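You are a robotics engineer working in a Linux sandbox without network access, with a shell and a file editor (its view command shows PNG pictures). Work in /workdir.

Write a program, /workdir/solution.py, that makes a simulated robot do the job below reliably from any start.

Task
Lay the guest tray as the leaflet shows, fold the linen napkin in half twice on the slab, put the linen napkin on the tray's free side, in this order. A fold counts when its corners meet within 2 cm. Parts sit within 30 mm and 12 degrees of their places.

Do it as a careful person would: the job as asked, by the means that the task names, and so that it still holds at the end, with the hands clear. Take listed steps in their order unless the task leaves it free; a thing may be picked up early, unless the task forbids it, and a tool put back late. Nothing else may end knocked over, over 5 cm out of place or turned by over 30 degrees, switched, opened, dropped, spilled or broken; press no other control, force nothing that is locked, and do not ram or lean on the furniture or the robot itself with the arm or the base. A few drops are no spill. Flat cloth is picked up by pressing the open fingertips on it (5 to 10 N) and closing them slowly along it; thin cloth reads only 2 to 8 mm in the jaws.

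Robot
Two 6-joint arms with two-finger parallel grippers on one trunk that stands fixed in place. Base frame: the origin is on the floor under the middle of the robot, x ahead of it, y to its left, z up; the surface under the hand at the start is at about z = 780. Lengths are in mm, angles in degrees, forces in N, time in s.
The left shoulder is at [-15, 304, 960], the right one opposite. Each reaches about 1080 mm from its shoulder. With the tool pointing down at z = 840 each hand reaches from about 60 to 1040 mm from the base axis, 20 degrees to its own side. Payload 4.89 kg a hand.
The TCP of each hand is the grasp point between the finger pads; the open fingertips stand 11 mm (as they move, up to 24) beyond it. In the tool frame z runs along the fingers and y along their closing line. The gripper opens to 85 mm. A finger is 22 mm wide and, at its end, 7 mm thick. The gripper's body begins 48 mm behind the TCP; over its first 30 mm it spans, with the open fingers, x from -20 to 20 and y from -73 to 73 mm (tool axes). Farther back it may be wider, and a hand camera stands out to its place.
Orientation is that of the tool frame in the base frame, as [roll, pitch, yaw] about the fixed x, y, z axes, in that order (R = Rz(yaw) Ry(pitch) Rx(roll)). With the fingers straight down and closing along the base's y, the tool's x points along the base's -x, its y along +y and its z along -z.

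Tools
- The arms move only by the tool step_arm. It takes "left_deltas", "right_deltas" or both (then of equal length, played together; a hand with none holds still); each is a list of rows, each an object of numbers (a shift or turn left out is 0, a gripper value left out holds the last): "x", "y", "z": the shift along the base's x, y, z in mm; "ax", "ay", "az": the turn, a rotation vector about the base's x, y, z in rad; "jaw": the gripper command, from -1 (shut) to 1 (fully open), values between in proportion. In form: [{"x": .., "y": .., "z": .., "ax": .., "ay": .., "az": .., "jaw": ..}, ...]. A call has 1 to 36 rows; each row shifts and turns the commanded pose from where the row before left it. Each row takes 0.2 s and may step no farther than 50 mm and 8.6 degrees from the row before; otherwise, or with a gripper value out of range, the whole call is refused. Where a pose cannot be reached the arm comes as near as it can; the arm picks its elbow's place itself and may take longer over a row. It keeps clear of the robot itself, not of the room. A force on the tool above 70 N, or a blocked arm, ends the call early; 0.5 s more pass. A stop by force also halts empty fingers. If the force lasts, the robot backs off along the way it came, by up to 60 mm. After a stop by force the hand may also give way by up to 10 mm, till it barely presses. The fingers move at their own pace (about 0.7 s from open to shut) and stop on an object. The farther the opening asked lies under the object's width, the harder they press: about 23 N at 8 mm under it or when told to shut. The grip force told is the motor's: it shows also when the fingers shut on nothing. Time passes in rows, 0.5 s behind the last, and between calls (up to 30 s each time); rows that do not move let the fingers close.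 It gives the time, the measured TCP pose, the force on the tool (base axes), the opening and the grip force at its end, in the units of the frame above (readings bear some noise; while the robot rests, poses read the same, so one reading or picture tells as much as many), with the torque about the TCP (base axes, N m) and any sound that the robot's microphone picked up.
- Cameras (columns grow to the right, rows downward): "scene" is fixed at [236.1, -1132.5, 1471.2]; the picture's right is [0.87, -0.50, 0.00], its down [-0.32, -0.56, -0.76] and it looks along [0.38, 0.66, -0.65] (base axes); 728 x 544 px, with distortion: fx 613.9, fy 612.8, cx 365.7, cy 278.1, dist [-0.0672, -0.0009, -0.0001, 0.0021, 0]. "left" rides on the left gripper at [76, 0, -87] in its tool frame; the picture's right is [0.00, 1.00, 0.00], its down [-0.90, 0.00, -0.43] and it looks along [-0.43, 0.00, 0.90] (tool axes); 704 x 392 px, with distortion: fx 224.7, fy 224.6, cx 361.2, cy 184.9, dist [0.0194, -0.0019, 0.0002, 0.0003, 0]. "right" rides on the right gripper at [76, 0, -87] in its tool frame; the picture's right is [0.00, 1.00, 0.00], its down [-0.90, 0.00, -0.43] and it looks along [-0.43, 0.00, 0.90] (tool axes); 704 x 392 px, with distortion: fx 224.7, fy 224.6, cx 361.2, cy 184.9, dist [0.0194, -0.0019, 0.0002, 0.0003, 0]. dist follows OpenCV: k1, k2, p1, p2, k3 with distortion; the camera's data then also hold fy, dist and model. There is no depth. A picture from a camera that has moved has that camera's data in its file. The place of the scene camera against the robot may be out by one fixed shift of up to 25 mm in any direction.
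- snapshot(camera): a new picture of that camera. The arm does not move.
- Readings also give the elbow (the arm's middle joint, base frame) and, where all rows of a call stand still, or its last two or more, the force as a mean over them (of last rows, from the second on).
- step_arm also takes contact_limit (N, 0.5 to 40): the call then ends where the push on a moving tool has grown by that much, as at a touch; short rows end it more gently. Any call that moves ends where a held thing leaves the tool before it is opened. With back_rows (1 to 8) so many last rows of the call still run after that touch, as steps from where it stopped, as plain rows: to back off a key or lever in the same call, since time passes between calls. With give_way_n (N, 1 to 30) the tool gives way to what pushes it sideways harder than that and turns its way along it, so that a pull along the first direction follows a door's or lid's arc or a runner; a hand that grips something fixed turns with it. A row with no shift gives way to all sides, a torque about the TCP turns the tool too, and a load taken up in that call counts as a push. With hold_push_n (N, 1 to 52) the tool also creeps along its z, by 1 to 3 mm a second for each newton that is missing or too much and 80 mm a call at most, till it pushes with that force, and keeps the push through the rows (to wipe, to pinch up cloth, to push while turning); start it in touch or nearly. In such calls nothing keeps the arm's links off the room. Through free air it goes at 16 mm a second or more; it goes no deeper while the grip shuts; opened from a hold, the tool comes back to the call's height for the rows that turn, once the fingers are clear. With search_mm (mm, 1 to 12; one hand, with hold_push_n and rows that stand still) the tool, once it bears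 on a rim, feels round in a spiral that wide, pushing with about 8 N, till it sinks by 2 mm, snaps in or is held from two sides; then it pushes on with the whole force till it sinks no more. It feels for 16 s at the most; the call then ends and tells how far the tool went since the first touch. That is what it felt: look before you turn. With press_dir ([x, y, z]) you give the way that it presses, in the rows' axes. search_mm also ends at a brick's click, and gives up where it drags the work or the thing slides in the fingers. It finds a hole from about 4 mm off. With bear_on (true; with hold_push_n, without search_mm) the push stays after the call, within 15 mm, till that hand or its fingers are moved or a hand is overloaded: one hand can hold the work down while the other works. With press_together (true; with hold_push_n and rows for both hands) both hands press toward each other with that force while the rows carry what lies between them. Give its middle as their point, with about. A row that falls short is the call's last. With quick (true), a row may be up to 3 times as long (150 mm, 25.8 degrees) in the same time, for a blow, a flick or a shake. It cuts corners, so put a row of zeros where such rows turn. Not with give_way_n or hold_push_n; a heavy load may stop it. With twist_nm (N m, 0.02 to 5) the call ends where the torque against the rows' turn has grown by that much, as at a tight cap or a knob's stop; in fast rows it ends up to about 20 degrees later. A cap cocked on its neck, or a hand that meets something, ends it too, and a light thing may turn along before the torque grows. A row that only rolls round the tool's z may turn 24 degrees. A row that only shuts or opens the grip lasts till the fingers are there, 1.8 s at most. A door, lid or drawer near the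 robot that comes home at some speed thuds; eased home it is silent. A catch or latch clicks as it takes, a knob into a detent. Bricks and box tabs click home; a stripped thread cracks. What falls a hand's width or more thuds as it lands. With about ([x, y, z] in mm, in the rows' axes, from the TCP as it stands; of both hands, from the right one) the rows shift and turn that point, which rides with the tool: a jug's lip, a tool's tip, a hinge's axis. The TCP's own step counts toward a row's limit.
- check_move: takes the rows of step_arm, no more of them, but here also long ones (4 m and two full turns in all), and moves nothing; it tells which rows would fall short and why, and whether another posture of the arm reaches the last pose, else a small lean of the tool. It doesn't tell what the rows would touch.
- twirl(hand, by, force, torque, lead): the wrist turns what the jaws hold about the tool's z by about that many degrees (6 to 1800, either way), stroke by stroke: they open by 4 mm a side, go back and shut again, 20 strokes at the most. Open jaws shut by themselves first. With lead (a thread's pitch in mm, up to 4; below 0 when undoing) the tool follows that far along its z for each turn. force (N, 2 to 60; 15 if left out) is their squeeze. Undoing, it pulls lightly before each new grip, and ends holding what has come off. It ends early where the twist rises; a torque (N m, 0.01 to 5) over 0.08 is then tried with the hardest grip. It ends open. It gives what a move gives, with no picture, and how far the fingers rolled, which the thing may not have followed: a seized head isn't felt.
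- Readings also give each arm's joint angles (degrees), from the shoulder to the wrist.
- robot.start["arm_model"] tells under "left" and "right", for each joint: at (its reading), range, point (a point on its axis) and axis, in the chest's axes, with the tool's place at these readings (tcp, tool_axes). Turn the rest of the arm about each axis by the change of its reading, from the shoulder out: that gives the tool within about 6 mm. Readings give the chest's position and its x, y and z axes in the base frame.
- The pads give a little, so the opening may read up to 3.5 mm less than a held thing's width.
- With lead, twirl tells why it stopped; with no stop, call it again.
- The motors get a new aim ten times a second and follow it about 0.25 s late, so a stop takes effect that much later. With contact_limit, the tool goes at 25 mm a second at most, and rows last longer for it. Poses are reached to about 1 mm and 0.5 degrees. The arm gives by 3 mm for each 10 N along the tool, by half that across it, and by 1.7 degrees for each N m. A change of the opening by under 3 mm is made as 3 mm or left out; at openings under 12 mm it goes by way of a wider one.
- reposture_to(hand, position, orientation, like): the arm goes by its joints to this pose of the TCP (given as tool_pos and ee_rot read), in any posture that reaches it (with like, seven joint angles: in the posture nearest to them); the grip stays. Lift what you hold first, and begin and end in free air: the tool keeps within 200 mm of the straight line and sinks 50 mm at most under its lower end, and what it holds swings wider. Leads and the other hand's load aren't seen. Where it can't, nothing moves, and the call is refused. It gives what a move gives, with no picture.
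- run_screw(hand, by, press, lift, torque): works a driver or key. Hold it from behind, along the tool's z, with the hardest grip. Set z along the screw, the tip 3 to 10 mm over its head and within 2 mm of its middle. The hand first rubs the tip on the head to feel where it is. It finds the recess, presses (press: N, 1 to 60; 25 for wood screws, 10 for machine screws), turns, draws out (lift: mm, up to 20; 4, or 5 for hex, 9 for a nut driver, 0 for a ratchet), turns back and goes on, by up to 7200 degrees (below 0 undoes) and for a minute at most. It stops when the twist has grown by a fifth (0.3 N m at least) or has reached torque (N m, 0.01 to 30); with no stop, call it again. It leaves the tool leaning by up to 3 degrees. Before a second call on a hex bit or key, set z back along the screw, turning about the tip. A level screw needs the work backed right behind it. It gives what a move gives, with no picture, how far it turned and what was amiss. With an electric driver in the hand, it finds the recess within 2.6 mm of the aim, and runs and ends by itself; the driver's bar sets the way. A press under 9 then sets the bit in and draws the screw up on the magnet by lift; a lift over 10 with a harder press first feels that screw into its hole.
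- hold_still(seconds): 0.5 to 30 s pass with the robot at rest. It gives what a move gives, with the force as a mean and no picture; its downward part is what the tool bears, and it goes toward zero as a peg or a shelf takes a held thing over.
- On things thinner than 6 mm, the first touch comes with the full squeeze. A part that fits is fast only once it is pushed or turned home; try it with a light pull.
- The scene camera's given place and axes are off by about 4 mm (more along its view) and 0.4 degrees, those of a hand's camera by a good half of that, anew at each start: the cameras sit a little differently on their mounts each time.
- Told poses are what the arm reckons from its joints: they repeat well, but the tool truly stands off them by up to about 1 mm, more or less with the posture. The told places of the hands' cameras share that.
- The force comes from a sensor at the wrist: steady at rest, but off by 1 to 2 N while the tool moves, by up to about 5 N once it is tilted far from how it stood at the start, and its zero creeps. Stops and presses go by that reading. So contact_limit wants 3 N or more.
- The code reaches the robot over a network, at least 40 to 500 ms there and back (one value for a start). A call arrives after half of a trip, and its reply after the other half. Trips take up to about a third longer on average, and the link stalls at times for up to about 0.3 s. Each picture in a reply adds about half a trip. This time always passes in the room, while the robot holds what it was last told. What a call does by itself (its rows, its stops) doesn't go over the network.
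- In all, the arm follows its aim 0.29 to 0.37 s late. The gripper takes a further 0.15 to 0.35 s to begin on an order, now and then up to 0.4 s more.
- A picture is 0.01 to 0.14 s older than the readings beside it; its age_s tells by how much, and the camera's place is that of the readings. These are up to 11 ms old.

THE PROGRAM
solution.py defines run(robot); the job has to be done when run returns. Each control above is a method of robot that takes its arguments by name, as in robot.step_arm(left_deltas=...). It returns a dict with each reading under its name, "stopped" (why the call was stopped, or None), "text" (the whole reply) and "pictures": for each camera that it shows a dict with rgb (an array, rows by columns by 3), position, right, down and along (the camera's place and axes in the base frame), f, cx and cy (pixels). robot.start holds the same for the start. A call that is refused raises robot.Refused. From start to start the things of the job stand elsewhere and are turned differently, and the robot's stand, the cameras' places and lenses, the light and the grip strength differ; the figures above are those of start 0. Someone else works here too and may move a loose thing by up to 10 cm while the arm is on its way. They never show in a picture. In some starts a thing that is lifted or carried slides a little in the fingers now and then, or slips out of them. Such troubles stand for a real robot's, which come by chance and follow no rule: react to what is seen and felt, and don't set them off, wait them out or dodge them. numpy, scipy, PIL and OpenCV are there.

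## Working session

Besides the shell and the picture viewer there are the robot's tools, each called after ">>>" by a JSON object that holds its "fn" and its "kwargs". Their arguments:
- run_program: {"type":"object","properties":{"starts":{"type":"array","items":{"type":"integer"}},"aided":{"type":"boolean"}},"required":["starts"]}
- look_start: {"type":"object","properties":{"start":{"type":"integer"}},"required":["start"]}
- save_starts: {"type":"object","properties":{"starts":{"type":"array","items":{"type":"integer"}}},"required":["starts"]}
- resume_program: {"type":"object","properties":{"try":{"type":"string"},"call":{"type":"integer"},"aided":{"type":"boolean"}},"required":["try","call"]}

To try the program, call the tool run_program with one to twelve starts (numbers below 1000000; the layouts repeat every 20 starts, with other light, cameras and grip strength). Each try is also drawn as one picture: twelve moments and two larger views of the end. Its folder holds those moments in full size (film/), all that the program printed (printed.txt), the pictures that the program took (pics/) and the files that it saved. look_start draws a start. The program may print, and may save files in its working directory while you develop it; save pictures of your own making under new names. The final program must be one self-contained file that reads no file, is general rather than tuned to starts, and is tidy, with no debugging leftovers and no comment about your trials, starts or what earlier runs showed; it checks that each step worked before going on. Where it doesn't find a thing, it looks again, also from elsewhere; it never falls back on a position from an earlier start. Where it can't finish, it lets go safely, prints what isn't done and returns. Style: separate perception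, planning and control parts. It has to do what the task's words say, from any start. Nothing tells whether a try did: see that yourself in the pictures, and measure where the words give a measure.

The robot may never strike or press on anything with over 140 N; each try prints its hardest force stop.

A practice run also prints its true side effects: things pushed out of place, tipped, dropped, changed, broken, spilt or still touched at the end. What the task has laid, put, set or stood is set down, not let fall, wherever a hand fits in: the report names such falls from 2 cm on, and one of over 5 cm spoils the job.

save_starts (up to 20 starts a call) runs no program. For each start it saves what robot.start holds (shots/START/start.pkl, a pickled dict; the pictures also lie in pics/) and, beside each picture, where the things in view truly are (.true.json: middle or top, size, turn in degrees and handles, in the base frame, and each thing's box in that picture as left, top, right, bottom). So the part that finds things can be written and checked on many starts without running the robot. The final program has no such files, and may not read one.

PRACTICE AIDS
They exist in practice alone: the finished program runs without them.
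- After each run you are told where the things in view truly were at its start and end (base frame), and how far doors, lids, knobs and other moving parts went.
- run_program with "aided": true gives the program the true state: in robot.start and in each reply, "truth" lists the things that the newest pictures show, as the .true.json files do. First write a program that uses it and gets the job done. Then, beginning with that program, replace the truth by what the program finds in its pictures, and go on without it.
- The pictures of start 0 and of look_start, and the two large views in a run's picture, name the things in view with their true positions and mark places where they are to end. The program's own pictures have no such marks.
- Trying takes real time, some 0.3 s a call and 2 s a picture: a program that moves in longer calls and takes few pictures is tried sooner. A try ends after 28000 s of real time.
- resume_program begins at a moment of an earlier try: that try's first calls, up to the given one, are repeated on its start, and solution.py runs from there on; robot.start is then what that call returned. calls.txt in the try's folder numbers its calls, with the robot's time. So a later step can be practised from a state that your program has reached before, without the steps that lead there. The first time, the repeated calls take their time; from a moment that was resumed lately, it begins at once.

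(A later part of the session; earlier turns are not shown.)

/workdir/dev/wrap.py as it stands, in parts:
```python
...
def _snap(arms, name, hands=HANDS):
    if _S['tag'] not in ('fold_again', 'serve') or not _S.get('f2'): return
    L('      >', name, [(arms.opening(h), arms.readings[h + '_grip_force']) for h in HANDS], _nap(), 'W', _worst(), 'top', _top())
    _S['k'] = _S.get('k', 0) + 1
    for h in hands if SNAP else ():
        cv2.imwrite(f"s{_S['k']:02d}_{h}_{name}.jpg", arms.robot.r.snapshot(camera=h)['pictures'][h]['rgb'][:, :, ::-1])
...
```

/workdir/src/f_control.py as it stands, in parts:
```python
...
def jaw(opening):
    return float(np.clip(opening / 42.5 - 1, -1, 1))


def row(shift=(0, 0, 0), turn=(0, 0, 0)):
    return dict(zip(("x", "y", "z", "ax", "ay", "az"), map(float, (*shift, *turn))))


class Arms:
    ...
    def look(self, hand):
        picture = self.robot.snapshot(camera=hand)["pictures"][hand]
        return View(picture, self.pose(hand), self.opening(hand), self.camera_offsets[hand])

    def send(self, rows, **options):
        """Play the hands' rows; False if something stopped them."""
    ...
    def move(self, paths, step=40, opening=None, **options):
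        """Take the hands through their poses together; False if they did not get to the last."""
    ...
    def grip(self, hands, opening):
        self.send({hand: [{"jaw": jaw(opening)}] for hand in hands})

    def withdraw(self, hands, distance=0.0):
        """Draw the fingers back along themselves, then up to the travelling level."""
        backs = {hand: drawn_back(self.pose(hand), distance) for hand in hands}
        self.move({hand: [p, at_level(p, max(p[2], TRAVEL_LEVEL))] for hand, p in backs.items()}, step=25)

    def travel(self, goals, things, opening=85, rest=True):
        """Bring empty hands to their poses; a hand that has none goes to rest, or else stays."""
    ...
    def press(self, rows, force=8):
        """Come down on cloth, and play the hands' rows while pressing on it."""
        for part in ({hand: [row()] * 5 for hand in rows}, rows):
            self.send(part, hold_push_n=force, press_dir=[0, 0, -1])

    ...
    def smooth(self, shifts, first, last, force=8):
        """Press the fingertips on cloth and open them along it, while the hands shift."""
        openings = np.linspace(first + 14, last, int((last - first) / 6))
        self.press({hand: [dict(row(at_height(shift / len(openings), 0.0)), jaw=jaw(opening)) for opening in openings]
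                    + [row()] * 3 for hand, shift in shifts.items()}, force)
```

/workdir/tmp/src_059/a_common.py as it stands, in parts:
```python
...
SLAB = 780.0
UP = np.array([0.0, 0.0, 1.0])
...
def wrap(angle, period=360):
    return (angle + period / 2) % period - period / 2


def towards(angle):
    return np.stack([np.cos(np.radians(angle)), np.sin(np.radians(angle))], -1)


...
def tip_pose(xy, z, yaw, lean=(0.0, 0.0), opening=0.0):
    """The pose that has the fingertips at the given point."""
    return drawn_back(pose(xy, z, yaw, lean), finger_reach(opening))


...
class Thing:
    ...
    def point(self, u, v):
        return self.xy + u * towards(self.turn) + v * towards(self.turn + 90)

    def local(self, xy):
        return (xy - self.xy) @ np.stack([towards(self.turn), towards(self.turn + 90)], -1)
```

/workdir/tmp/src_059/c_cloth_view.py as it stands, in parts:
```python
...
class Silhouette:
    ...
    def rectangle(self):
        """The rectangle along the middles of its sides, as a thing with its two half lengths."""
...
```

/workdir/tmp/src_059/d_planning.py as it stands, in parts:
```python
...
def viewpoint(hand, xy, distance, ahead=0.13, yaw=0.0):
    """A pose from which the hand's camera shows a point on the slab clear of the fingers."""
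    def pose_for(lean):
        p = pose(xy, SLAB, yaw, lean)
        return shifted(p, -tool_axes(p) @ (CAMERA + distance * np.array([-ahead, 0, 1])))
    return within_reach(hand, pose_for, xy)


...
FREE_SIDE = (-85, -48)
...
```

```bash
cd /workdir; cat src/g_tray.py src/c_cloth_view.py
```

```text
# ---------------------------------------------------------------- the job: laying the tray

CONVINCING = {"tray": 0.5, "leaflet": 0.4, "cup": 0.55, "creamer": 0.42, "saucer": 0.55, "tea cake": 0.4, "rice cake": 0.4}
SYMMETRY = {"cup": 360, "creamer": 360, "saucer": 1, "tea cake": 180, "rice cake": 180}
# Where the camera looks for things, from the middle of the tray.
SEARCH_SPOTS = ([(40, 280), (230, -180), (-40, -360)], [(0, 0), (260, 220), (-110, 400), (380, -330)])


class Table:
    """What stands where on the slab, kept up to date by looking."""

    def __init__(self, arms):
        self.arms, self.known, self.overviews = arms, {}, {}

    @property
    def tray(self):
        return self.known["tray"]

    def things(self, but=None):
        return [thing for name, thing in self.known.items() if name != but]

    def look_at(self, xy, distance, hand=None, **manner):
        hand = hand or ("left" if xy[1] > -30 else "right")
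        self.arms.travel({hand: viewpoint(hand, np.asarray(xy, float), distance, **manner)}, self.things())
        return self.arms.look(hand)

    def find_tray(self):
        spots = [self.tray.xy] if "tray" in self.known else []
        for spot in spots + [np.array(p) for p in ((500, -310), (500, 0), (500, -620), (750, -310), (500, 310))]:
            for rough in find([self.look_at(spot, 540, ahead=0.22)], "tray", spot, (160, 220))[:1]:
                self.known["tray"] = rough
                if rough.score > 0.25 and self.confirm_tray():
                    return
        raise Failure("the tray is not to be seen")

    def confirm_tray(self):
        tray = refine([self.look_at(self.tray.xy, 420, ahead=0.2)], self.tray)
        if tray.score > 0.35 and length(tray.xy - self.tray.xy) < 25:
            self.known["tray"], self.known["surroundings"] = tray, replace(tray, kind="surroundings")
        return self.tray is tray

    def check_tray(self):
        """Look at the tray again; where it has been moved, what stands on it has moved along."""
        before = self.tray
        riding = {name: thing for name, thing in self.known.items() if thing.kind in POSTS and self.on_tray(thing.xy)}
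        if not self.confirm_tray():
            self.find_tray()
        if length(self.tray.xy - before.xy) > 8:
            for name, thing in riding.items():
                self.known[name] = replace(thing, xy=self.tray.point(*before.local(thing.xy)),
                                           turn=thing.turn + self.tray.turn - before.turn)

    def find_leaflet(self):
        for aside in (20, 180, -140):
            self.arms.travel({"right": pose(self.tray.xy + (90, aside), SLAB + 340, 0, (45, 0))}, self.things())
            found = find([self.arms.look("right")], "leaflet", self.tray.xy + (320, aside + 30), (110, 160))
            if found and found[0].score > CONVINCING["leaflet"]:
                self.known["leaflet"] = found[0]
                return

    def on_tray(self, xy, margin=0.0):
        return (abs(self.tray.local(xy)) < np.array([216, 152]) + margin).all(-1)

    def is_slab(self, xy):
        """Whether points lie on the stretch of slab round the tray, where the job's things can be."""
        bounds = [thing for thing in self.things() if thing.kind in ("leaflet", "surroundings")]
        return (clearance(at_height(xy, SLAB + 10), bounds) > 8) & (xy[..., 0] > self.tray.xy[0] - 260)

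    def foot_at(self, xy, name):
        """The height of what a part at this point stands on."""
        feet = [thing.foot + BEARS[thing.kind] for thing in self.things(name)
                if "cake" in name and thing.kind in BEARS and length(thing.xy - xy) < 35]
        return max(feet + [TRAY_FLOOR if self.on_tray(xy) else SLAB])

    def is_taken(self, thing, name):
        """Whether another known thing stands where this one was seen."""
        others = [t for t in self.things(name) if t.kind in POSTS and not ("cake" in name and t.kind in BEARS)]
        return clearance(at_height(thing.xy, SLAB + 10), others) < 5

    def candidates(self, view, name, middle, extent, foot):
        kind = name.rstrip(" 12")
        feet = (SLAB, TRAY_FLOOR) if kind == "saucer" else (foot,)
        found = [thing for foot in feet for thing in find([view], kind, middle, extent, foot, self.is_slab)]
        found = [refine([view], replace(thing, foot=self.foot_at(thing.xy, name))) for thing in found
                 if kind != "saucer" or self.on_tray(thing.xy) == (thing.foot > SLAB)]
        return sorted((thing for thing in found if not self.is_taken(thing, name)), key=lambda thing: -thing.score)

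    def examine(self, name, guess):
        """Look closely for a part where it is thought to be; True if it is there or near."""
        for _ in range(2):
            view = self.look_at(guess.xy, 230 + guess.foot - SLAB)
            found = self.candidates(view, name, guess.xy, 125, guess.foot)
            if not found or found[0].score < 0.7 * CONVINCING[guess.kind]:
                return False
            off, guess = length(found[0].xy - guess.xy), found[0]
            if off < 35:
                break
        if guess.score < CONVINCING[guess.kind]:
            return False
        if guess.kind == "cup":
            guess.turn = handle_turn(view, guess)[0]
        self.known[name] = guess
        return True

    def overview(self, spot):
        key = tuple(np.round(spot))
        if key not in self.overviews:
            self.overviews[key] = self.look_at(spot, 430, ahead=0.2)
        return self.overviews[key]

    def search(self, name, *spots):
        """Look over the slab from more and more places until the thing is found."""
        self.known.pop(name, None)
        for group in [spots] + [self.tray.xy + offsets for offsets in SEARCH_SPOTS]:
            if name == "napkin":
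                found = [napkin_silhouette(self.overview(spot), spot, 300, allowed=self.is_slab) for spot in group]
                if any(found):
                    self.known[name] = Thing(name, max(filter(None, found), key=lambda seen: seen.area).centre)
                    return
                continue
            found = [thing for spot in group for thing in self.candidates(self.overview(spot), name, spot, (200, 260), SLAB)]
            for thing in sorted(found, key=lambda thing: -thing.score)[:3]:
                if thing.score > 0.7 * CONVINCING[thing.kind] and self.examine(name, thing):
                    return
        raise Failure(f"the {name} is not to be seen")

    def locate(self, name, *spots):
        self.overviews.clear()
        if not any(self.examine(name, replace(self.known[name], xy=spot, foot=self.foot_at(spot, name))) for spot in spots):
            self.search(name, *spots)

    def calibrate(self, hand, thing):
        """See a thing from two opposite sides: half the difference is the camera's offset on its mount."""
        first, second = (refine([self.look_at(thing.xy, 240, hand, yaw=yaw * SIDES[hand])], thing) for yaw in (90, -90))
        if min(first.score, second.score) > 0.5:
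            self.arms.camera_offsets[hand] += at_height(second.xy - first.xy, 0.0) / 2 @ tool_axes(self.arms.pose(hand))
        return replace(thing, xy=(first.xy + second.xy) / 2)

    def survey(self):
        self.find_tray()
        self.find_leaflet()
        self.search("napkin")
        self.search("saucer")
        for hand in HANDS:
            self.known["saucer"] = self.calibrate(hand, self.known["saucer"])
        for name in ("cup 1", "cup 2", "creamer", "tea cake", "rice cake"):
            self.search(name)
        cups = sorted((self.known["cup 1"], self.known["cup 2"]), key=lambda cup: self.tray.local(cup.xy)[0])
        self.known["cup 1"], self.known["cup 2"] = cups


def goal_of(table, name):
    """Where the leaflet wants a part; the cakes go on the middle of what bears them."""
    place, turn = LEAFLET[name]
    xy = table.known[STANDS_ON[name]].xy if name in STANDS_ON else table.tray.point(*place)
    return Thing(table.known[name].kind, xy, table.tray.turn + turn, table.foot_at(xy, name))


def is_laid(table, name, distance, angle):
    thing, goal = table.known[name], goal_of(table, name)
    return length(thing.xy - goal.xy) < distance and abs(wrap(thing.turn - goal.turn, SYMMETRY[thing.kind])) < angle


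def carry_part(arms, table, name):
    """One try at taking a part to its place. Returns the points near which it should now be."""
    thing, goal, things = table.known[name], goal_of(table, name), table.things(name)
    grip = GRIPS[thing.kind]
    hand, (grasp, *way, release) = plan_carry(thing, goal, things)
    arms.travel({hand: raised(drawn_back(grasp, grip.slide), 58)}, table.things(), grip.wide)
    seen = refine([arms.look(hand)], thing)
    if seen.score < 0.25 or length(seen.xy - thing.xy) > 10:
        return [thing.xy]
    grasp, way[0] = (shifted(p, at_height(seen.xy - thing.xy, 0.0)) for p in (grasp, way[0]))

    def is_held():
        return grip.thickness[0] < arms.opening(hand) < grip.thickness[1]

    def let_go(opening):
        arms.grip([hand], opening)
        arms.withdraw([hand], grip.slide)

    if arms.move({hand: [drawn_back(grasp, grip.slide), grasp]}, step=5, contact_limit=6):
        arms.grip([hand], 0)
    if not is_held() or abs(arms.opening(hand) - grip.wide) < 4:
        let_go(grip.wide)
        return [thing.xy]
    arms.move({hand: way}, step=32)
    if not is_held():
        lost = arms.pose(hand)[:2] + thing.xy - grasp[:2]
        let_go(grip.wide)
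        return [lost, thing.xy]
    if arms.move({hand: [way[-1], raised(release, 12)]}, step=5, contact_limit=5):
        arms.move({hand: [raised(release, -8)]}, step=2, contact_limit=4)
    let_go(grip.loose)
    return [goal.xy]


def lay_part(arms, table, name):
    for attempt in range(7):
        if is_laid(table, name, *((12, 6) if attempt < 3 else (22, 10))):
            return
        table.check_tray()
        table.locate(name, *carry_part(arms, table, name))
    if not is_laid(table, name, 28, 12):
        raise Failure(f"the {name} is not in its place")


def top_view(view, middle, half, z, cell=2.0):
    """The view's channels on a level square (rows along x, columns along y), and its points."""
    ticks = np.arange(-half, half + 1, cell)
    xy = middle + grid(ticks, ticks).reshape(len(ticks), len(ticks), 2)
    return view.colours(at_height(xy, z)), xy


@dataclass
class Tip:
    """A pointed place on the napkin's border, with its angle and the direction that halves it."""
    xy: np.ndarray
    angle: float
    inward: float
    index: int


@dataclass
class Silhouette:
    """The napkin from above: its anticlockwise border, its area and its centre."""
    border: np.ndarray
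    area: float
    centre: np.ndarray
    whole: bool

    def tips(self, bluntest=140, arm=24):
        before, after = (bearing((np.roll(self.border, shift, 0) - self.border).T) for shift in (arm, -arm))
        angles = (before - after) % 360
        sharpest = np.min([np.roll(angles, shift) for shift in range(-arm, arm + 1)], 0)
        return [Tip(self.border[i], angles[i], after[i] + angles[i] / 2, i)
                for i in np.flatnonzero((angles == sharpest) & (angles < bluntest))]

    def bulge(self, first, second):
        """How far the border between two tips strays from their chord, the straighter way round."""
        strays = abs((self.border - first.xy) @ towards(bearing(second.xy - first.xy) + 90))
        low, high = sorted((first.index, second.index))
        return min(strays[low:high + 1].max(), np.r_[strays[high:], strays[:low + 1]].max())

    def rectangle(self):
        """The rectangle along the middles of its sides, as a thing with its two half lengths."""
        _, _, turn = cv2.minAreaRect(self.border.astype(np.float32))
        box = Thing("napkin", self.centre, turn)
        for _ in range(3):
            local = box.local(self.border)
            half = abs(local).max(0)
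            ends, slopes = np.zeros((2, 2, 2))
            for axis, (k, sign) in product((0, 1), enumerate((-1, 1))):
                side = local[(sign * local[:, axis] > 0) & (abs(local[:, 1 - axis]) < 0.7 * half[1 - axis])]
                slopes[axis, k], ends[axis, k] = np.polyfit(side[:, 1 - axis], side[:, axis], 1)
            lean = np.average(slopes.mean(1) * [-1, 1], weights=half[::-1] ** 2)
            box = replace(box, xy=box.point(*ends.mean(1)), turn=box.turn + np.degrees(np.arctan(lean)))
        half = np.diff(ends)[:, 0] / 2
        return (box, half) if half[0] > half[1] else (replace(box, turn=box.turn + 90), half[::-1])

    def gaps(self, points):
        """How far each point lies outside of the border."""
        border = self.border.astype(np.float32)
        return np.array([-cv2.pointPolygonTest(border, tuple(map(float, xy)), True) for xy in points])


def grown(mask, size):
    return cv2.dilate(mask.astype(np.uint8), np.ones((size, size))) > 0


def napkin_silhouette(view, middle, half, foot=SLAB, allowed=None):
    """The largest pale green patch round the middle that lies on the red slab or on the tray."""
    colours, xy = top_view(view, middle, half, foot + 2, 1.5)
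    seen = colours[..., SEEN] > 0.99
    allowed = seen if allowed is None else seen & allowed(xy)
    red, blue = cv2.GaussianBlur(colours[..., RED], (0, 0), 1.2), colours[..., BLUE]
    green = allowed & (red < 0.04) & (colours[..., BRIGHT] > 4.3) & (red + blue < -0.2) & (blue < -0.08)
    _, labels, stats, _ = cv2.connectedComponentsWithStats(cv2.erode(green.astype(np.uint8), np.ones((5, 5))))
    cores = [labels == i for i in np.argsort(-stats[:, cv2.CC_STAT_AREA]) if i and stats[i, cv2.CC_STAT_AREA] > 600]
    cores = [core for core in cores
             if foot > SLAB or (red[grown(core, 41) & ~grown(core, 21)] > 0.2).mean() > 0.5]
    if not cores:
        return None
    core = cores[0]
    level = np.median(colours[core, BRIGHT])
    ground = np.median(colours[allowed & grown(core, 61) & ~core, BRIGHT])
    lit = ramp(colours[..., BRIGHT], min(ground, level - 0.8), level)
    cloth = allowed & (red < np.median(red[core]) - 0.02 + 0.25 * lit) & (lit > (0.0 if foot == SLAB else 0.55)) & (blue < -0.06)
    cloth = cv2.morphologyEx(cloth.astype(np.uint8), cv2.MORPH_OPEN, cv2.getStructuringElement(cv2.MORPH_CROSS, (3, 3)))
    cloth = cv2.morphologyEx(cloth, cv2.MORPH_CLOSE, np.ones((5, 5)))
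    _, labels = cv2.connectedComponents(cloth)
    patch = (labels == np.bincount(labels[core]).argmax()).astype(np.uint8)
    contour = max(cv2.findContours(patch, cv2.RETR_EXTERNAL, cv2.CHAIN_APPROX_NONE)[0], key=len)[:, 0]
    border = xy[contour[:, 1], contour[:, 0]]
    if cv2.contourArea(border.astype(np.float32), oriented=True) < 0:
        border = border[::-1]
    moments = cv2.moments(border.astype(np.float32))
    visible = cv2.erode(seen.astype(np.uint8), np.ones((7, 7)), borderValue=0)
    return Silhouette(border, moments["m00"], np.array([moments["m10"], moments["m01"]]) / moments["m00"],
                      bool(visible[contour[:, 1], contour[:, 0]].all()))
```

```bash
cd /workdir; cat dev/variants.py dev/exp.py dev/wrap.py build.sh; cat dev/st.py
```

```text
VARIANTS = [dict(BACK=28, DEEP=16)]
RESUME, SNAP, AT, CAP = "arch", True, (388., 31.), 430
FAST = True


def _survey(s):
    T = s.arms.readings['truth']; cups = []
    for t in T:
        k = {v: k for k, v in _NAME.items()}.get(t['name']) or ('napkin' if 'napkin' in t['name'] else None)
        if not k or k == 'leaflet': continue
        c, y = np.array(t['centre'][:2]), t.get('yaw', 0)
        if k == 'cup': cups.append(Thing(k, c - 13.5 * towards(y), y))
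        else: s.known[k] = Thing(k, c, y - 90 * (k == 'creamer') - 180 * (k == 'tray' and y > 0))
    s.known['cup 1'], s.known['cup 2'] = sorted(cups, key=lambda c: -c.xy[1])
    s.known['surroundings'] = replace(s.tray, kind='surroundings')
    s.find_leaflet()
    for h in HANDS: s.known['saucer'] = s.calibrate(h, s.known['saucer'])
    for k in ('cup 2', 'creamer', 'tea cake', 'rice cake'): LEAFLET.pop(k)
if FAST: Table.survey = _survey


def _resume(robot):
    arms = Arms(robot); table = Table(arms)
    tray = Thing('tray', np.array([437., -347.]), -90)
    table.known = {'tray': tray, 'surroundings': replace(tray, kind='surroundings', xy=tray.xy + (0, 40)), 'leaflet': Thing('leaflet', np.array([778., -259.]), -95)}
    for n, (uv, t) in dict(LEAFLET).items(): table.known[n] = Thing(n.rstrip(' 12'), tray.point(*uv), -90 + t, 783)
    arms.camera_offsets = {'left': np.array([-1.3, -1.9, 0]), 'right': np.array([3, 1.9, 0])}
    napkin = Napkin(arms, table); napkin.last = Drape({}, 0, None, 180, 0, 0)
    globals()[RESUME](napkin, *([] if napkin.look(np.array(AT), 230, hand="right", yaw=0) else []))


def finish(s):
    arms = s.arms
    _S['tag'] = 'serve'
    way = plan_tow(fingertips(arms.pose('right')), s.table.tray)
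    arms.move({'right': way[:2]}, step=16); _snap(arms, 'rim', ['right'])
    arms.move({'right': way[2:]}, step=16)
    arms.grip(['right'], 26); arms.withdraw(['right'], 50)
    s.look(s.table.tray.point(*FREE_SIDE), 200); _snap(arms, 'end', ['right'])


def hook(s):
    arms = s.arms; _S.update(tag='fold_again', f2=1)
    box, half = s.seen.rectangle(); head = -90 + wrap(box.turn, 90); fwd = towards(head)
    spine = box.xy + ((s.seen.border - box.xy) @ fwd)[abs((s.seen.border - box.xy) @ towards(head + 90)) < 20].max() * fwd
    L('spine', spine)
    at = lambda w, z, p: tip_pose(spine + (w / 2 * np.cos(np.radians(p)) - REAR) * fwd, SLAB + z, head + 90, -p * fwd, w)
    arms.travel({'right': at(REAR + 10, 60, 5)}, s.things, REAR + 10)
    arms.move({'right': [at(REAR + 10, 9, 5)]}, step=12)
    ws = np.linspace(REAR + 10, 12, 9); P = [at(w, 0, p) for w, p in zip(ws, np.linspace(5, 14, 9))]
    rows = [dict(row((b - a)[:3] * [1, 1, 0], Rotation.from_matrix(tool_axes(b) @ tool_axes(a).T).as_rotvec()), jaw=jaw(w)) for a, b, w in zip(P, P[1:], ws[1:])]
    arms.press({'right': rows[:4]}, 6); _snap(arms, 'half', ['right'])
    arms.send({'right': rows[4:] + [row()] * 2}, hold_push_n=6, press_dir=[0, 0, -1]); _snap(arms, 'closed', ['right'])
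    arms.send({'right': [row(2 * UP), row()]})
    arms.grip(['right'], 5)
    finish(s)


def arch(s):
    arms = s.arms; _S.update(tag='fold_again', f2=1)
    box, half = s.seen.rectangle(); head = -90 + wrap(box.turn, 90); fwd = towards(head)
    spine = box.xy + ((s.seen.border - box.xy) @ fwd)[abs((s.seen.border - box.xy) @ towards(head + 90)) < 20].max() * fwd
    left = lambda z, w: tip_pose(spine - (BACK - 9) * fwd, SLAB + z, head, 33 * fwd, w)
    arms.travel({'left': left(60, 80)}, s.things, 80)
    arms.move({'left': [left(16, 80)]}, step=15)
    before = arms.pose('left')
    arms.press({'left': [row(at_height(-10 * fwd, 0.))] * 7 + [row()] * 2}, 6); _snap(arms, 'slid', ['left'])
    spine = spine + (arms.pose('left') - before)[:2]
    arms.send({'left': [{'jaw': jaw(w)} for w in np.linspace(76, 50, 6)] + [row()] * 2}, hold_push_n=6, press_dir=[0, 0, -1]); _snap(arms, 'arch', ['left'])
    def right(deep, p=55, w=18, up=1.5):
        return tip_pose(spine - (deep + w / 2 * np.cos(np.radians(p))) * fwd, SLAB + up + (w / 2 + 7) * np.sin(np.radians(p)), head + 90, -p * fwd, w)
    arms.travel({'right': right(-40, up=50)}, s.things, 18, rest=False)
    arms.move({'right': [right(-25)]}, step=15); _snap(arms, 'before', HANDS)
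    arms.move({'right': [right(DEEP)]}, step=6); _snap(arms, 'in', HANDS)
    arms.send({'left': [{'jaw': jaw(w)} for w in np.linspace(56, 78, 5)] + [row()] * 2}, hold_push_n=5, press_dir=[0, 0, -1]); _snap(arms, 'flat', HANDS)
    arms.send({'left': [row(at_height(-10 * fwd, 8.0))] + [row(at_height(-10 * fwd, 0.0))] * 2})
    arms.press({'left': [row()] * 2}, 4)
    arms.move({'right': [right(25)]}, step=5); _snap(arms, 'deep', HANDS)
    arms.grip(['right'], 4.5)
    arms.withdraw(['left'], 50)
    arms.travel({'left': resting_pose('left')}, s.things, rest=False)
    arms.move({'right': [fin_pose(spine - 5 * fwd, 18, head)]}, step=8); _snap(arms, 'up', ['right'])
    finish(s)


# ================= development wrapper (never in the final file)
import pickle, os, time, traceback
np.set_printoptions(precision=1, suppress=True, linewidth=250)
_log = open('log.txt', 'w', buffering=1); _S = {'n': 0, 'truth': [], 'clock': 0, 'tag': '', 'ev': []}
def L(*a): print(f"[{_S['clock']:.0f}]", *a, file=_log)
def _nap():
    n = [t for t in _S['truth'] if t['name'] == 'linen napkin']
    return np.array(n[0]['own_corners']).round().astype(int).tolist() if n else None
class _Robot:
    def __init__(s, r): s.r = r; s.start = r.start; s.Refused = r.Refused; s.last = r.start
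    def _seen(s, r):
        _S['clock'] = r.get('clock', _S['clock']); _S['truth'] = r.get('truth') or _S['truth']; return r
    def step_arm(s, **k):
        r = s._seen(s.r.step_arm(**k)); s.last = r
        hs = [h for h in HANDS if h + '_deltas' in k]
        _S['ev'].append((_S['clock'], _S['tag'], {h: (r[h + '_tool_pos'], r[h + '_ee_rot'], r[h + '_width']) for h in hs}, _nap()))
        if 'hold_push_n' in k: L('      push', len(k[hs[0] + '_deltas']), [(r[h + '_width'], round(r[h + '_ft_force'][2], 1)) for h in hs])
        if r['stopped'] and 'as was asked' not in r['stopped']: L('STOPPED', r['stopped'][:150])
        for l in r['text'].split('\n'):
            if 'short by' in l or 'sound' in l.lower() or 'microphone' in l: L('TEXT', l[:200])
        return r
    def snapshot(s, camera):
        r = s._seen(s.r.snapshot(camera=camera)); _S['n'] += 1
        pickle.dump((r['pictures'][camera], r.get('truth'), {k: v for k, v in s.last.items() if k.startswith(camera)}), open(f"p{_S['n']:03d}_{camera}_{_S['tag'].replace(' ', '_')}.pkl", 'wb'))
        return r
def _hook(owner, name, before=None, after=None, tag=None):
    f = owner[name] if isinstance(owner, dict) else getattr(owner, name)
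    def g(*a, **k):
        old = _S['tag']
        if tag: _S['tag'] = tag(*a) if callable(tag) else tag
        if before: before(*a, **k)
        try: r = f(*a, **k)
        finally: _S['tag'] = old
        if after: after(r, *a, **k)
        return r
    owner.__setitem__(name, g) if isinstance(owner, dict) else setattr(owner, name, g)
_NAME = {'tray': 'guest tray', 'cup': 'teacup', 'creamer': 'creamer', 'saucer': 'tea saucer', 'tea cake': 'wrapped tea cake', 'rice cake': 'wrapped rice cake', 'leaflet': 'leaflet'}
def _err(f):
    out = []
    for t in _S['truth']:
        if t['name'] != _NAME.get(f.kind): continue
        c = np.array(t['centre'][:2]); y = t['yaw']
        if f.kind == 'cup': c = c - 13.5 * towards(y)
        if f.kind == 'creamer': y -= 90
        if f.kind == 'leaflet': c = c - 96 * towards(y + 90)
        out.append((length(c - f.xy), f"err {f.xy - c} {wrap(f.turn - y, 360 if f.kind in ('cup', 'creamer') else 180):.0f} tilt {t.get('tilt')}"))
    return f'{f.xy} {f.turn:.0f} s{f.score:.2f} ' + (min(out)[1] if out else '')
G = globals()
_hook(Table, 'examine', after=lambda r, s, n, g: L('examine', n, r, _err(s.known[n]) if r else g.xy))
_hook(Table, 'confirm_tray', after=lambda r, s: L('tray', r, _err(s.tray)), tag='tray')
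_hook(Table, 'find_leaflet', after=lambda r, s: L('leaflet', _err(s.known['leaflet']) if 'leaflet' in s.known else None), tag='leaflet')
_hook(Table, 'search', before=lambda s, n, *a: L('search', n), tag='search')
_hook(G, 'refine', after=lambda r, v, t: L('  pre', _err(r), 'moved', length(r.xy - t.xy).round(1)) if _S['tag'].startswith('carry') else None)
_hook(Table, 'calibrate', after=lambda r, s, h, t: L('calibrated', h, s.arms.camera_offsets[h], _err(r)))
_hook(G, 'plan_carry', after=lambda r, *a: L('  plan', r[0], r[1][0], r[1][-1], len(r[1])))
_hook(G, 'carry_part', before=lambda a, t, n: L('carry', n), tag=lambda a, t, n: 'carry ' + n)
_hook(G, 'lay_part', tag=lambda a, t, n: n, after=lambda r, a, t, n: L('LAID', n, t.tray.local(t.known[n].xy), round(wrap(t.known[n].turn - t.tray.turn))))
_hook(G, 'transit', after=lambda r, *a: L('  transit room', round(r[1]), {h: p[-1] for h, p in r[0].items()}) if r[1] < 4 else None)
def _moved(r, s, paths, *a, **k):
    e = max(length(s.pose(h)[:3] - p[-1][:3]) for h, p in paths.items())
    if 'contact_limit' in k: L('    guarded', r, [(s.pose(h)[:3] - p[-1][:3]).round(1).tolist() for h, p in paths.items()], [s.opening(h) for h in paths])
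    elif e > 3: L('    off', round(e, 1), r, {h: (s.pose(h) - p[-1]).round(1).tolist() for h, p in paths.items()})
_hook(Arms, 'move', after=_moved)
_hook(Arms, 'pinch', after=lambda r, s, hs, *a: L('  pinch', [s.opening(h) for h in hs], _nap()))
_hook(Arms, 'bite', after=lambda r, s, hs, *a: L('    bite', [s.opening(h) for h in hs], _nap()))
_hook(Napkin, 'carry', after=lambda r, s, d, **k: L('  laid', r, [s.arms.opening(h) for h in d.grips], _nap(), 'W', _worst()))
def _worst():
    C = np.array(_nap() or [[0, 0, 0]], float); return length(C[:, None] - C).max().round()
def _drape(s, d, *a, **k):
    L('DRAPE', _S['tag'], {h: np.array(g).round().tolist() for h, g in d.grips.items()}, 'tail', round(d.tail), 'end', d.end, 'head', round(d.heading), 'hang', round(d.hang), 'room', np.array(d.merit(s.things)))
    _S['ev'].append((_S['clock'], 'DRAPE', _S['n'], _S['tag'], d.__dict__.copy()))
_hook(Napkin, 'carry', before=_drape)
_hook(Napkin, 'stroke', before=lambda s, c, n, o: L('  stroke', c, round(n), o))
class _Late(Failure): pass
def _cap(s, d):
    if _S['clock'] > CAP: raise _Late('dev time cap')
_hook(Napkin, 'lay_out', before=_cap)
def _looked(r, s, *a, **k):
    try: b, h = r.rectangle(); x = f'rect {b.xy} {b.turn:.1f} {2 * h} gaps {r.gaps(corners_of(b, h))}'
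    except Exception: x = ''
    L('  seen', _S['n'], f'area {r.area / 275 ** 2:.2f}', r.whole, x, _nap())
_hook(Napkin, 'look', after=_looked)
for _n in ('spread', 'iron', 'fold_once', 'fold_again', 'serve'): _hook(Napkin, _n, tag=_n, after=lambda r, s, n=_n: L('DONE', n, r, _nap(), 'W', _worst()))
def _top(): return [(t['top_z'] - 780, [c[2] - 780 for c in t['corners']]) for t in _S['truth'] if t['name'] == 'linen napkin']
def _snap(arms, name, hands=HANDS):
    if _S['tag'] not in ('fold_again', 'serve') or not _S.get('f2'): return
    L('      >', name, [(arms.opening(h), arms.readings[h + '_grip_force']) for h in HANDS], _nap(), 'W', _worst(), 'top', _top())
    _S['k'] = _S.get('k', 0) + 1
    for h in hands if SNAP else ():
        cv2.imwrite(f"s{_S['k']:02d}_{h}_{name}.jpg", arms.robot.r.snapshot(camera=h)['pictures'][h]['rgb'][:, :, ::-1])
_hook(Napkin, 'carry', before=lambda s, d, **k: _S.update(f2=_S['tag'] == 'fold_again'))
_hook(Arms, 'grip', before=lambda s, hs, w: _snap(s, f'pre{w:.0f}', hs), after=lambda r, s, hs, w: _snap(s, f'grip{w:.0f}', hs if w < 12 else ()))
_hook(Drape, 'laying', before=lambda d, *a: _snap(_S['arms'], 'hang') if _S.get('carry') else None)
_hook(Arms, 'gather', after=lambda r, s, *a: _S.update(carry=1, arms=s))
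_hook(Napkin, 'carry', after=lambda *a, **k: _S.update(carry=0))
_run = run
def run(robot):
    start = os.path.basename(os.getcwd())
    for i in range(1000):
        try: os.close(os.open(f'/workdir/tmp/v/{i}', os.O_CREAT | os.O_EXCL)); break
        except (FileExistsError): pass
        except OSError: i = 0; break
    v = VARIANTS[i % len(VARIANTS)]; G.update(v); L('variant', i, {k: str(x).replace(' ', '').replace(',', '_').strip('()') for k, x in v.items()}, start)
    try: (_resume if RESUME else _run)(_Robot(robot))
    except Exception: L(traceback.format_exc()); print('crash', traceback.format_exc()[-300:])
    pickle.dump(_S['ev'], open('events.pkl', 'wb')); L('END cpu', round(time.process_time()))
#!/bin/bash
# ./build.sh          final file;  ./build.sh dev   with logging wrapper and dev/variants.py
cd /workdir; cat src/*.py > solution.py
if [ "$1" = dev ]; then cat dev/variants.py dev/exp.py dev/wrap.py >> solution.py; rm -f tmp/v/*; fi
python -m py_compile solution.py && wc -l solution.py
# python dev/st.py batch : corner errors per stage in the napkin's own frame
import sys,glob,re,numpy as np,ast
np.set_printoptions(linewidth=250,suppress=True)
for d in sorted(glob.glob(f'/workdir/runs/{sys.argv[1]}_start*'),key=lambda d:int(d.split('start')[1])):
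    if len(sys.argv)>2 and d.split('start')[1] not in sys.argv[2:]: continue
    T=open(d+'/log.txt').read().split('\n'); print(d[-7:],T[0][12:70],'spreads',sum('DRAPE spread' in l for l in T),'strokes',sum('  stroke' in l for l in T))
    head=0; tag=''
    for l in T:
        if 'DRAPE' in l: head=float(re.search(r'head (\S+)',l)[1]); tag=l.split()[2]; span=re.search(r'\{.*\}',l)[0]
        m=re.search(r'\[\[.*\]\]',l)
        if not m or 'DRAPE' in l: continue
        if not (('DONE' in l and 'iron' not in l) or (tag=='fold_again' and (' bite' in l or 'laid' in l))): continue
        C=np.array(ast.literal_eval(m[0]),float); a=np.radians(head); R=np.array([[np.cos(a),np.sin(a),0],[-np.sin(a),np.cos(a),0],[0,0,1]])
        D=np.linalg.norm(C[:,None]-C,axis=-1)
        if 'spread' in l: print('   ',l[:m.start()],'sides',[round(D[i,(i+1)%4]) for i in range(4)],'z',C[:,2]-780); continue
        if 'fold_once' in l:
            P=sorted([(D[i,j],i,j) for i in range(4) for j in range(i)])[:2]; prev=C
            print('   ',l[:m.start()],'head',head,[(j,i,((C[i]-C[j])@R.T).round().astype(int).tolist()) for _,i,j in P]); continue
        if ' bite' in l:
            ax=C[np.argmax(D[0])]-C[0]; ax/=np.linalg.norm(ax); print('       ',l[:m.start()].split('bite')[1],((C-prev)@ax).round()); continue
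        print('   ',l[:m.start()],((C-C.mean(0))@R.T).round().astype(int).tolist(),'W',D.max().round())
```

```bash
cd /workdir; cat src/d_planning.py
```

```text
# ---------------------------------------------------------------- planning: arms and room

SIDES = {"left": 1, "right": -1}
CAMERA = np.array([76.0, 0.0, -87.0])
TRAVEL_LEVEL = SLAB + 120
GRIPPER_BALLS = np.array([
    (0, 0, 8, 17), (0, 22, -22, 22), (0, -22, -22, 22), (0, 45, -50, 22), (0, -45, -50, 22),
    (0, 48, -80, 24), (0, -48, -80, 24), (0, 0, -75, 30), (0, 0, -115, 40), (50, 0, -100, 22),
    (80, 0, -97, 28), (-38, 0, -100, 24), (0, 0, -160, 44), (0, 0, -200, 44), (0, 0, -245, 50)], float)
# Upright cylinders round a thing: offset along its turn, radius, height.
POSTS = {"cup": [(0, 46, 63), (60, 13, 56)], "creamer": [(0, 28, 66), (20, 12, 66)], "saucer": [(0, 76, 20)],
         "tea cake": [(-4, 24, 22), (4, 24, 22)], "rice cake": [(-4, 24, 22), (4, 24, 22)], "napkin": [(0, 120, 50)]}


def shoulder(hand):
    return np.array([60.0, 420.0 * SIDES[hand], 960.0])


def wrist_and_heading(hand, p):
    wrist = drawn_back(p, 242)[:3]
    out = (wrist - shoulder(hand))[:2]
    return wrist, bearing(out) + SIDES[hand] * np.degrees(np.arcsin(134 / max(length(out), 134)))


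def unwound(hand, p):
    """The same pose, its yaw counted within the range of the last joint."""
    heading = wrist_and_heading(hand, p)[1]
    return np.r_[p[:3], heading + wrap(p[3] - heading), p[4:]]


def arm_shape(hand, p):
    """Balls (x, y, z, radius) that cover the arm, and the slack to the limits of its reach."""
    axes, base = tool_axes(p), shoulder(hand)
    wrist, heading = wrist_and_heading(hand, p)
    ahead, across = at_height(towards([heading, heading + 90]), 0.0)
    offset = np.cross(axes[:, 2], across)
    knee = wrist - 100 * offset / length(offset)
    far, high = (knee - base) @ ahead, knee[2] - base[2]
    span = np.hypot(far, high)
    rise = np.arctan2(high, far) + np.arccos(np.clip((425 ** 2 + span ** 2 - 392 ** 2) / (850 * span), -1, 1))
    elbow, out = base + 425 * (np.cos(rise) * ahead + np.sin(rise) * UP), SIDES[hand] * across
    links = [(base - 138 * out, elbow - 138 * out, 58, 10), (elbow - 7 * out, knee + 127 * out, 48, 10),
             (knee + 127 * out, knee, 46, 4), (knee, wrist, 46, 4)]
    balls = [np.linspace(np.r_[start, radius], np.r_[end, radius], count) for start, end, radius, count in links]
    balls.append(np.c_[p[:3] + GRIPPER_BALLS[:, :3] @ axes.T, GRIPPER_BALLS[:, 3]])
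    wound = p[3] - heading + wrap(bearing(-offset @ axes) - p[3] + heading)
    return np.vstack(balls), min(805 - span, span - 172, 3 * (172 - abs(wound)))


def slack(hand, p):
    return arm_shape(hand, p)[1]


def gripper_points(p, opening):
    tip, half = finger_reach(opening), opening / 2
    quarter = [(11, half, tip), (11, half + 7, tip), (11, half + 13, tip - 20), (15, half + 22, tip - 32),
               (19, half + 30, tip - 42), (19, 71, -70), (19, 71, -92), (19, 0, -48)]
    points = [(sx * x, sy * y, z) for x, y, z in quarter for sx in (-1, 1) for sy in (-1, 1)]
    return p[:3] + np.array(points + list(product((-55, 60, 100), (-21, 21), (-80, -118)))) @ tool_axes(p).T


def clearance(points, things):
    """How far each point keeps from the things."""
    room = np.full(points.shape[:-1], 300.0)
    for thing in things:
        u, v = np.moveaxis(thing.local(points[..., :2]), -1, 0)
        z = points[..., 2] - thing.foot
        if thing.kind == "leaflet":
            solids = [(abs(u) - 212, z - 267, 0.47 * z - 0.88 * v, v - 300)]
        elif thing.kind == "tray":
            solids = [(abs(u) - 216, abs(v) - 152, z - 23, np.minimum(170 - abs(u), 132 - abs(v)))]
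        elif thing.kind == "surroundings":
            solids = [(565 - u, z - 320), (u + 745, z - 110), (560 - v, z - 110)]
        else:
            solids = [(np.hypot(u - offset, v) - radius, z - top) for offset, radius, top in POSTS[thing.kind]]
        room = np.min([room] + [np.max(solid, 0) for solid in solids], 0)
    return room


def room_at(poses, things, opening):
    """The least of the hands' clearance, the arms' slack and the gap between the arms."""
    rooms, shapes = [], []
    for hand, p in poses.items():
        balls, spare = arm_shape(hand, p)
        links = np.vstack([balls[:-len(GRIPPER_BALLS)], balls[-3:]])
        rooms += [spare, clearance(gripper_points(p, opening), things).min(),
                  (np.minimum(clearance(links[:, :3], things), links[:, 2] - SLAB) - links[:, 3]).min()]
        shapes.append(balls)
    if len(shapes) == 2:
        a, b = shapes
        rooms.append((length(a[:, None, :3] - b[:, :3]) - a[:, 3:] - b[:, 3]).min())
    return min(rooms)


def in_steps(paths, step, turn):
    """Paths of equally many poses, cut into rows that are short enough for all hands."""
    paths = np.array(paths)
    legs = np.diff(paths, axis=1)
    counts = np.maximum(length(legs[..., :3]) / step, length(legs[..., 3:]) / turn).max(0)
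    rows = [np.linspace(paths[:, i], paths[:, i + 1], max(2, 1 + int(np.ceil(count))))[1:]
            for i, count in enumerate(counts) if count > 1e-6 or i == len(counts) - 1]
    return np.concatenate([paths[None, :, 0]] + rows).swapaxes(0, 1)


def room_along(paths, things, opening):
    """The least room on the way, after its first pose."""
    rows = in_steps(list(paths.values()), 60, 25).swapaxes(0, 1)[1:]
    return min(room_at(dict(zip(paths, row)), things, opening) for row in rows)


def transit(starts, goals, things, opening):
    """Ways for both empty hands: up, across and down, with a bend where the straight way is barred."""
    best, best_room = None, -np.inf
    for back, up, aside in ((0, 0, 0), (80, 0, 0), (-80, 60, 0), (0, 60, 120), (160, 60, 0), (80, 160, 0)):
        paths = {}
        for hand in HANDS:
            if hand not in goals:
                paths[hand] = [starts[hand]] * 5
                continue
            first, last = (at_level(p, max(p[2], TRAVEL_LEVEL)) for p in (starts[hand], goals[hand]))
            middle = shifted((first + last) / 2, (-back, aside * SIDES[hand], up))
            paths[hand] = [starts[hand], first, middle, last, goals[hand]]
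        room = room_along({hand: path[1:4] for hand, path in paths.items()}, things, opening)
        if room > best_room:
            best, best_room = {hand: paths[hand][1:] for hand in goals}, room
        if room > 4:
            break
    return best, best_room


def within_reach(hand, pose_for, xy):
    """The first of ever more leaning poses that the arm reaches."""
    out = towards(bearing(xy - shoulder(hand)[:2]))
    poses = [pose_for(lean * out) for lean in (0, 8, -8, 16, -16, 24, 32, 40, 48)]
    return max(poses, key=lambda p: min(slack(hand, p), 12))


def viewpoint(hand, xy, distance, ahead=0.13, yaw=0.0):
    """A pose from which the hand's camera shows a point on the slab clear of the fingers."""
    def pose_for(lean):
        p = pose(xy, SLAB, yaw, lean)
        return shifted(p, -tool_axes(p) @ (CAMERA + distance * np.array([-ahead, 0, 1])))
    return within_reach(hand, pose_for, xy)


def resting_pose(hand):
    return pose((420, 540 * SIDES[hand]), SLAB + 330)


# ---------------------------------------------------------------- planning: the parts

TRAY_FLOOR = SLAB + 3
# The leaflet's steps: the part, its place on the tray (to the right, to the back) and its turn.
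LEAFLET = {"cup 1": ((-97, 85), 180), "cup 2": ((31, 85), 180), "creamer": ((126, 89), -90),
           "saucer": ((88, -53), 0), "tea cake": ((88, -53), 0), "rice cake": ((88, -53), 0)}
STANDS_ON = {"tea cake": "saucer", "rice cake": "tea cake"}
FREE_SIDE = (-85, -48)
# How far a part that stands on another has its foot above that one's.
BEARS = {"saucer": 6, "tea cake": 22}


@dataclass
class Grip:
    """How a part is held: poses in its own frame with their costs, and the jaws' openings."""
    holds: list
    wide: float
    loose: float
    thickness: tuple
    radius: float
    slide: float = 0.0


def saucer_hold(side, flip):
    rim = pose(75 * towards(side), 19, side + flip, -50 * towards(side))
    return shifted(drawn_back(rim, 11), -5 * at_height(np.cos(np.radians(50)) * towards(side), -np.sin(np.radians(50))))


CAKE_GRIP = Grip([(pose((0, 0), 28, yaw), 0 if yaw % 180 else 12) for yaw in (90, -90, 0, 180)], 58, 52, (28, 46), 38)
GRIPS = {
    "cup": Grip([(pose(42 * towards(side), 65, side + flip, roll * towards(side + 90) - 7 * towards(side)),
                  abs(roll) / 4 + 5 * (abs(side) < 90))
                 for side in (180, 150, -150, 120, -120, 90, -90, 60, -60) for flip in (90, -90) for roll in (0, 22, -22)],
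                28, 20, (3, 13), 72),
    "creamer": Grip([(pose((0, 0), 48, yaw + flip), abs(yaw) / 20) for yaw in range(-50, 51, 10) for flip in (0, 180)],
                    72, 64, (44, 60), 40),
    "saucer": Grip([(saucer_hold(side, flip), 0) for side in range(0, 360, 30) for flip in (90, -90)],
                   22, 22, (2.5, 13), 76, slide=22),
    "tea cake": CAKE_GRIP,
    "rice cake": CAKE_GRIP,
}


def held_pose(hand, thing, hold):
    lean = thing.point(*hold[4:]) - thing.xy
    return unwound(hand, pose(thing.point(*hold[:2]), thing.foot + hold[2], thing.turn + hold[3], lean))


def route(start, goal, level, radius, things):
    """The corners of a short way for a round thing whose foot passes at that level, and its room."""
    tall = [t for t in things if t.kind in POSTS and clearance(at_height(t.xy, level - 6), [t]) < 0]
    nodes = np.vstack([start, goal] + [t.xy + (POSTS[t.kind][0][1] + radius + margin) * towards(np.arange(0, 360, 45))
                                       for t in tall for margin in (25, 65)])
    marks = np.linspace(*np.broadcast_arrays(nodes[:, None], nodes), 24)
    room = clearance(at_height(marks, level), tall + [t for t in things if t.kind in ("leaflet", "surroundings")]) - radius
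    cost = (length(nodes[:, None] - nodes) + 20) * (1 + (np.clip(22 - room, 0, None) / 5) ** 2).mean(0)
    after, way = shortest_path(cost, indices=1, return_predecessors=True)[1], [0]
    while way[-1] != 1:
        way.append(after[way[-1]])
    return nodes[way], room[:, way[:-1], way[1:]].min() - min(room[0, 0, 0], room[0, 1, 1], 0)


def ways_to_hold(thing, goal, things):
    """Hands and holds that have room both at the thing and at its goal, best first."""
    grip, options = GRIPS[thing.kind], []
    turns = thing.turn + np.array([0, 30, -30, 60, -60]) if thing.kind == "saucer" else [goal.turn]
    for hand, (hold, cost) in product(HANDS, grip.holds):
        first = held_pose(hand, thing, hold)
        first_room = min(room_at({hand: first}, things, grip.wide), slack(hand, raised(first, 60)))
        for turn in turns if first_room > 0 else ():
            last = held_pose(hand, replace(goal, turn=turn), hold)
            rooms = np.minimum([first_room, room_at({hand: last}, things, grip.loose)], 16)
            twist = abs(last[3] - first[3]) + abs(first[3]) + abs(last[3])
            if rooms.min() > 0:
                options.append((rooms.min() + rooms.mean() - cost - twist / 40, hand, hold, first, last))
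    return [option[1:] for option in sorted(options, key=lambda option: -option[0])]


def plan_carry(thing, goal, things):
    """The hand, and its poses from the grasp, by a low way round the others, to the release."""
    grip = GRIPS[thing.kind]
    things = [t for t in things if t.kind not in BEARS or min(length(t.xy - thing.xy), length(t.xy - goal.xy)) > 45]
    options = ways_to_hold(thing, goal, things)
    for level in (max(SLAB + 40, goal.foot + 17, thing.foot + 17), SLAB + 85):
        corners, room = route(thing.xy, goal.xy, level, grip.radius, things)
        marks = np.r_[0, np.cumsum(length(np.diff(corners, axis=0)) + 1)]
        for hand, hold, first, last in options[:8] if room >= 0 else ():
            turn = last[3] - first[3]
            shares = np.linspace(0, 1, 2 + int(max(marks[-1] / 28, abs(turn) / 6.5)))
            xy = np.stack([np.interp(shares * marks[-1], marks, axis) for axis in corners.T], -1)
            way = [held_pose(hand, Thing(thing.kind, p, thing.turn + share * turn, level), hold)
                   for p, share in zip(xy, shares)]
            if room_along({hand: [first] + way}, things, grip.loose) > 0:
                return hand, [first] + way + [last]
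    raise Failure(f"no room to take the {thing.kind} to its place")
```

```bash
cd /workdir
cat >> dev/exp.py <<'E'


def four(s):
    arms = s.arms; _S.update(tag='fold_again', f2=1)
    box, half = s.seen.rectangle(); head = -90 + wrap(box.turn, 90); fwd = towards(head)
    spine = box.xy + ((s.seen.border - box.xy) @ fwd)[abs((s.seen.border - box.xy) @ towards(head + 90)) < 20].max() * fwd
    c = spine - INSET * fwd; yaw = head + YAW
    arms.travel({'right': tip_pose(c, SLAB + 60, yaw, (0, 0), 44)}, s.things, 44)
    arms.move({'right': [tip_pose(c, SLAB + 14, yaw, (0, 0), 44)]}, step=15)
    for k, (w0, w1) in enumerate(BITES):
        if k: arms.send({'right': [row(3 * UP), row(), {'jaw': jaw(w0)}]})
        arms.press({'right': [{'jaw': jaw(w)} for w in np.linspace(w0 - 4, w1, 6)] + [row()] * 2}, 8)
        arms.send({'right': [row(3 * UP), row(), row()]}); _snap(arms, f'bite{k}', ['right'])
    for w in (15, 11.5, 8, 4.8):
        arms.grip(['right'], w)
        if arms.readings['right_grip_force'] > 1.5: break
    tray = s.table.tray
    last = FREE_SIDE[0] + 68 - INSET
    P = lambda u, z, p=0: tip_pose(tray.point(u, FREE_SIDE[1] - 7), SLAB + z, tray.turn + YAW, -p * towards(tray.turn), 12)
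    u0 = tray.local(c)[0]
    arms.travel({'left': viewpoint('left', c + (0, 60), 260)}, s.things, rest=False) if False else None
    arms.move({'right': [P(u0 + 20, 22, PITCH), P(-270, HIGH, PITCH)]}, step=14); _snap(arms, 'rim', ['right'])
    arms.move({'right': [P(-130, HIGH, PITCH), P(last - 25, 28, PITCH), P(last, 20, PITCH), P(last - BACKUP, 14)]}, step=14); _snap(arms, 'down', ['right'])
    arms.smooth({'right': np.zeros(2)}, 12, 70, 6)
    arms.withdraw(['right'], 50)
    s.look(s.table.tray.point(*FREE_SIDE), 200); _snap(arms, 'end', ['right'])
E
sed -i '1,2d' dev/variants.py; sed -i '1i VARIANTS = [dict(INSET=52, YAW=90, BITES=((44, 18), (46, 18)), PITCH=25, HIGH=48, BACKUP=10), dict(INSET=32, YAW=0, BITES=((44, 18), (46, 18)), PITCH=15, HIGH=45, BACKUP=0)]\nRESUME, SNAP, AT, CAP = "four", True, (388., 31.), 430' dev/variants.py; head -4 dev/variants.py; ./build.sh dev
```

```text
VARIANTS = [dict(INSET=52, YAW=90, BITES=((44, 18), (46, 18)), PITCH=25, HIGH=48, BACKUP=10), dict(INSET=32, YAW=0, BITES=((44, 18), (46, 18)), PITCH=15, HIGH=45, BACKUP=0)]
RESUME, SNAP, AT, CAP = "four", True, (388., 31.), 430
FAST = True

1636 solution.py
```

>>> {"fn": "resume_program", "kwargs": {"try": "062_start62", "call": 121, "aided": true}}

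```text
start 62: the program ran to its end; ended at 332 s after 32 calls; force stops 0; side effects: none; picture: runs/065_start62/film.png
truly, at the start (base frame, mm): guest tray middle [437.0, -347.0, 792.0], turned -90.0 degrees; teacup middle [696.0, -632.0, 811.0], turned -34.0 degrees; teacup middle [569.0, -28.0, 811.0], turned -29.0 degrees; creamer middle [690.0, -482.0, 813.0], turned -109.0 degrees; tea saucer middle [395.0, 29.0, 791.0], turned -94.0 degrees; wrapped tea cake middle [663.0, -391.0, 791.0], turned -94.0 degrees; wrapped rice cake middle [654.0, -300.0, 791.0], turned -98.0 degrees; linen napkin middle [330.0, -763.0, 796.0], its own corners [[367.0, -757.0, 781.0], [330.0, -845.0, 781.0], [382.0, -753.0, 801.0], [352.0, -623.0, 781.0]], 27% lying open; slab top [770.0, -250.0, 780.0], turned -90.0 degrees; tray's free side top [390.0, -262.0, 782.0], turned -90.0 degrees; tower post middle [530.0, -990.0, 894.0], turned -90.0 degrees
truly, at the end (base frame, mm): guest tray middle [437.0, -347.0, 792.0], turned -90.0 degrees; teacup middle [696.0, -632.0, 811.0], turned -34.0 degrees; teacup middle [519.0, -239.0, 814.0], turned 91.0 degrees; creamer middle [690.0, -482.0, 813.0], turned -109.0 degrees; tea saucer middle [381.0, -431.0, 794.0], turned -93.0 degrees; wrapped tea cake middle [663.0, -391.0, 791.0], turned -94.0 degrees; wrapped rice cake middle [654.0, -300.0, 791.0], turned -98.0 degrees; linen napkin middle [390.0, 23.0, 784.0], its own corners [[453.0, 88.0, 785.0], [456.0, 90.0, 781.0], [456.0, 71.0, 787.0], [451.0, 87.0, 785.0]], 24% lying open; slab top [770.0, -250.0, 780.0], turned -90.0 degrees; tray's free side top [390.0, -262.0, 782.0], turned -90.0 degrees
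```

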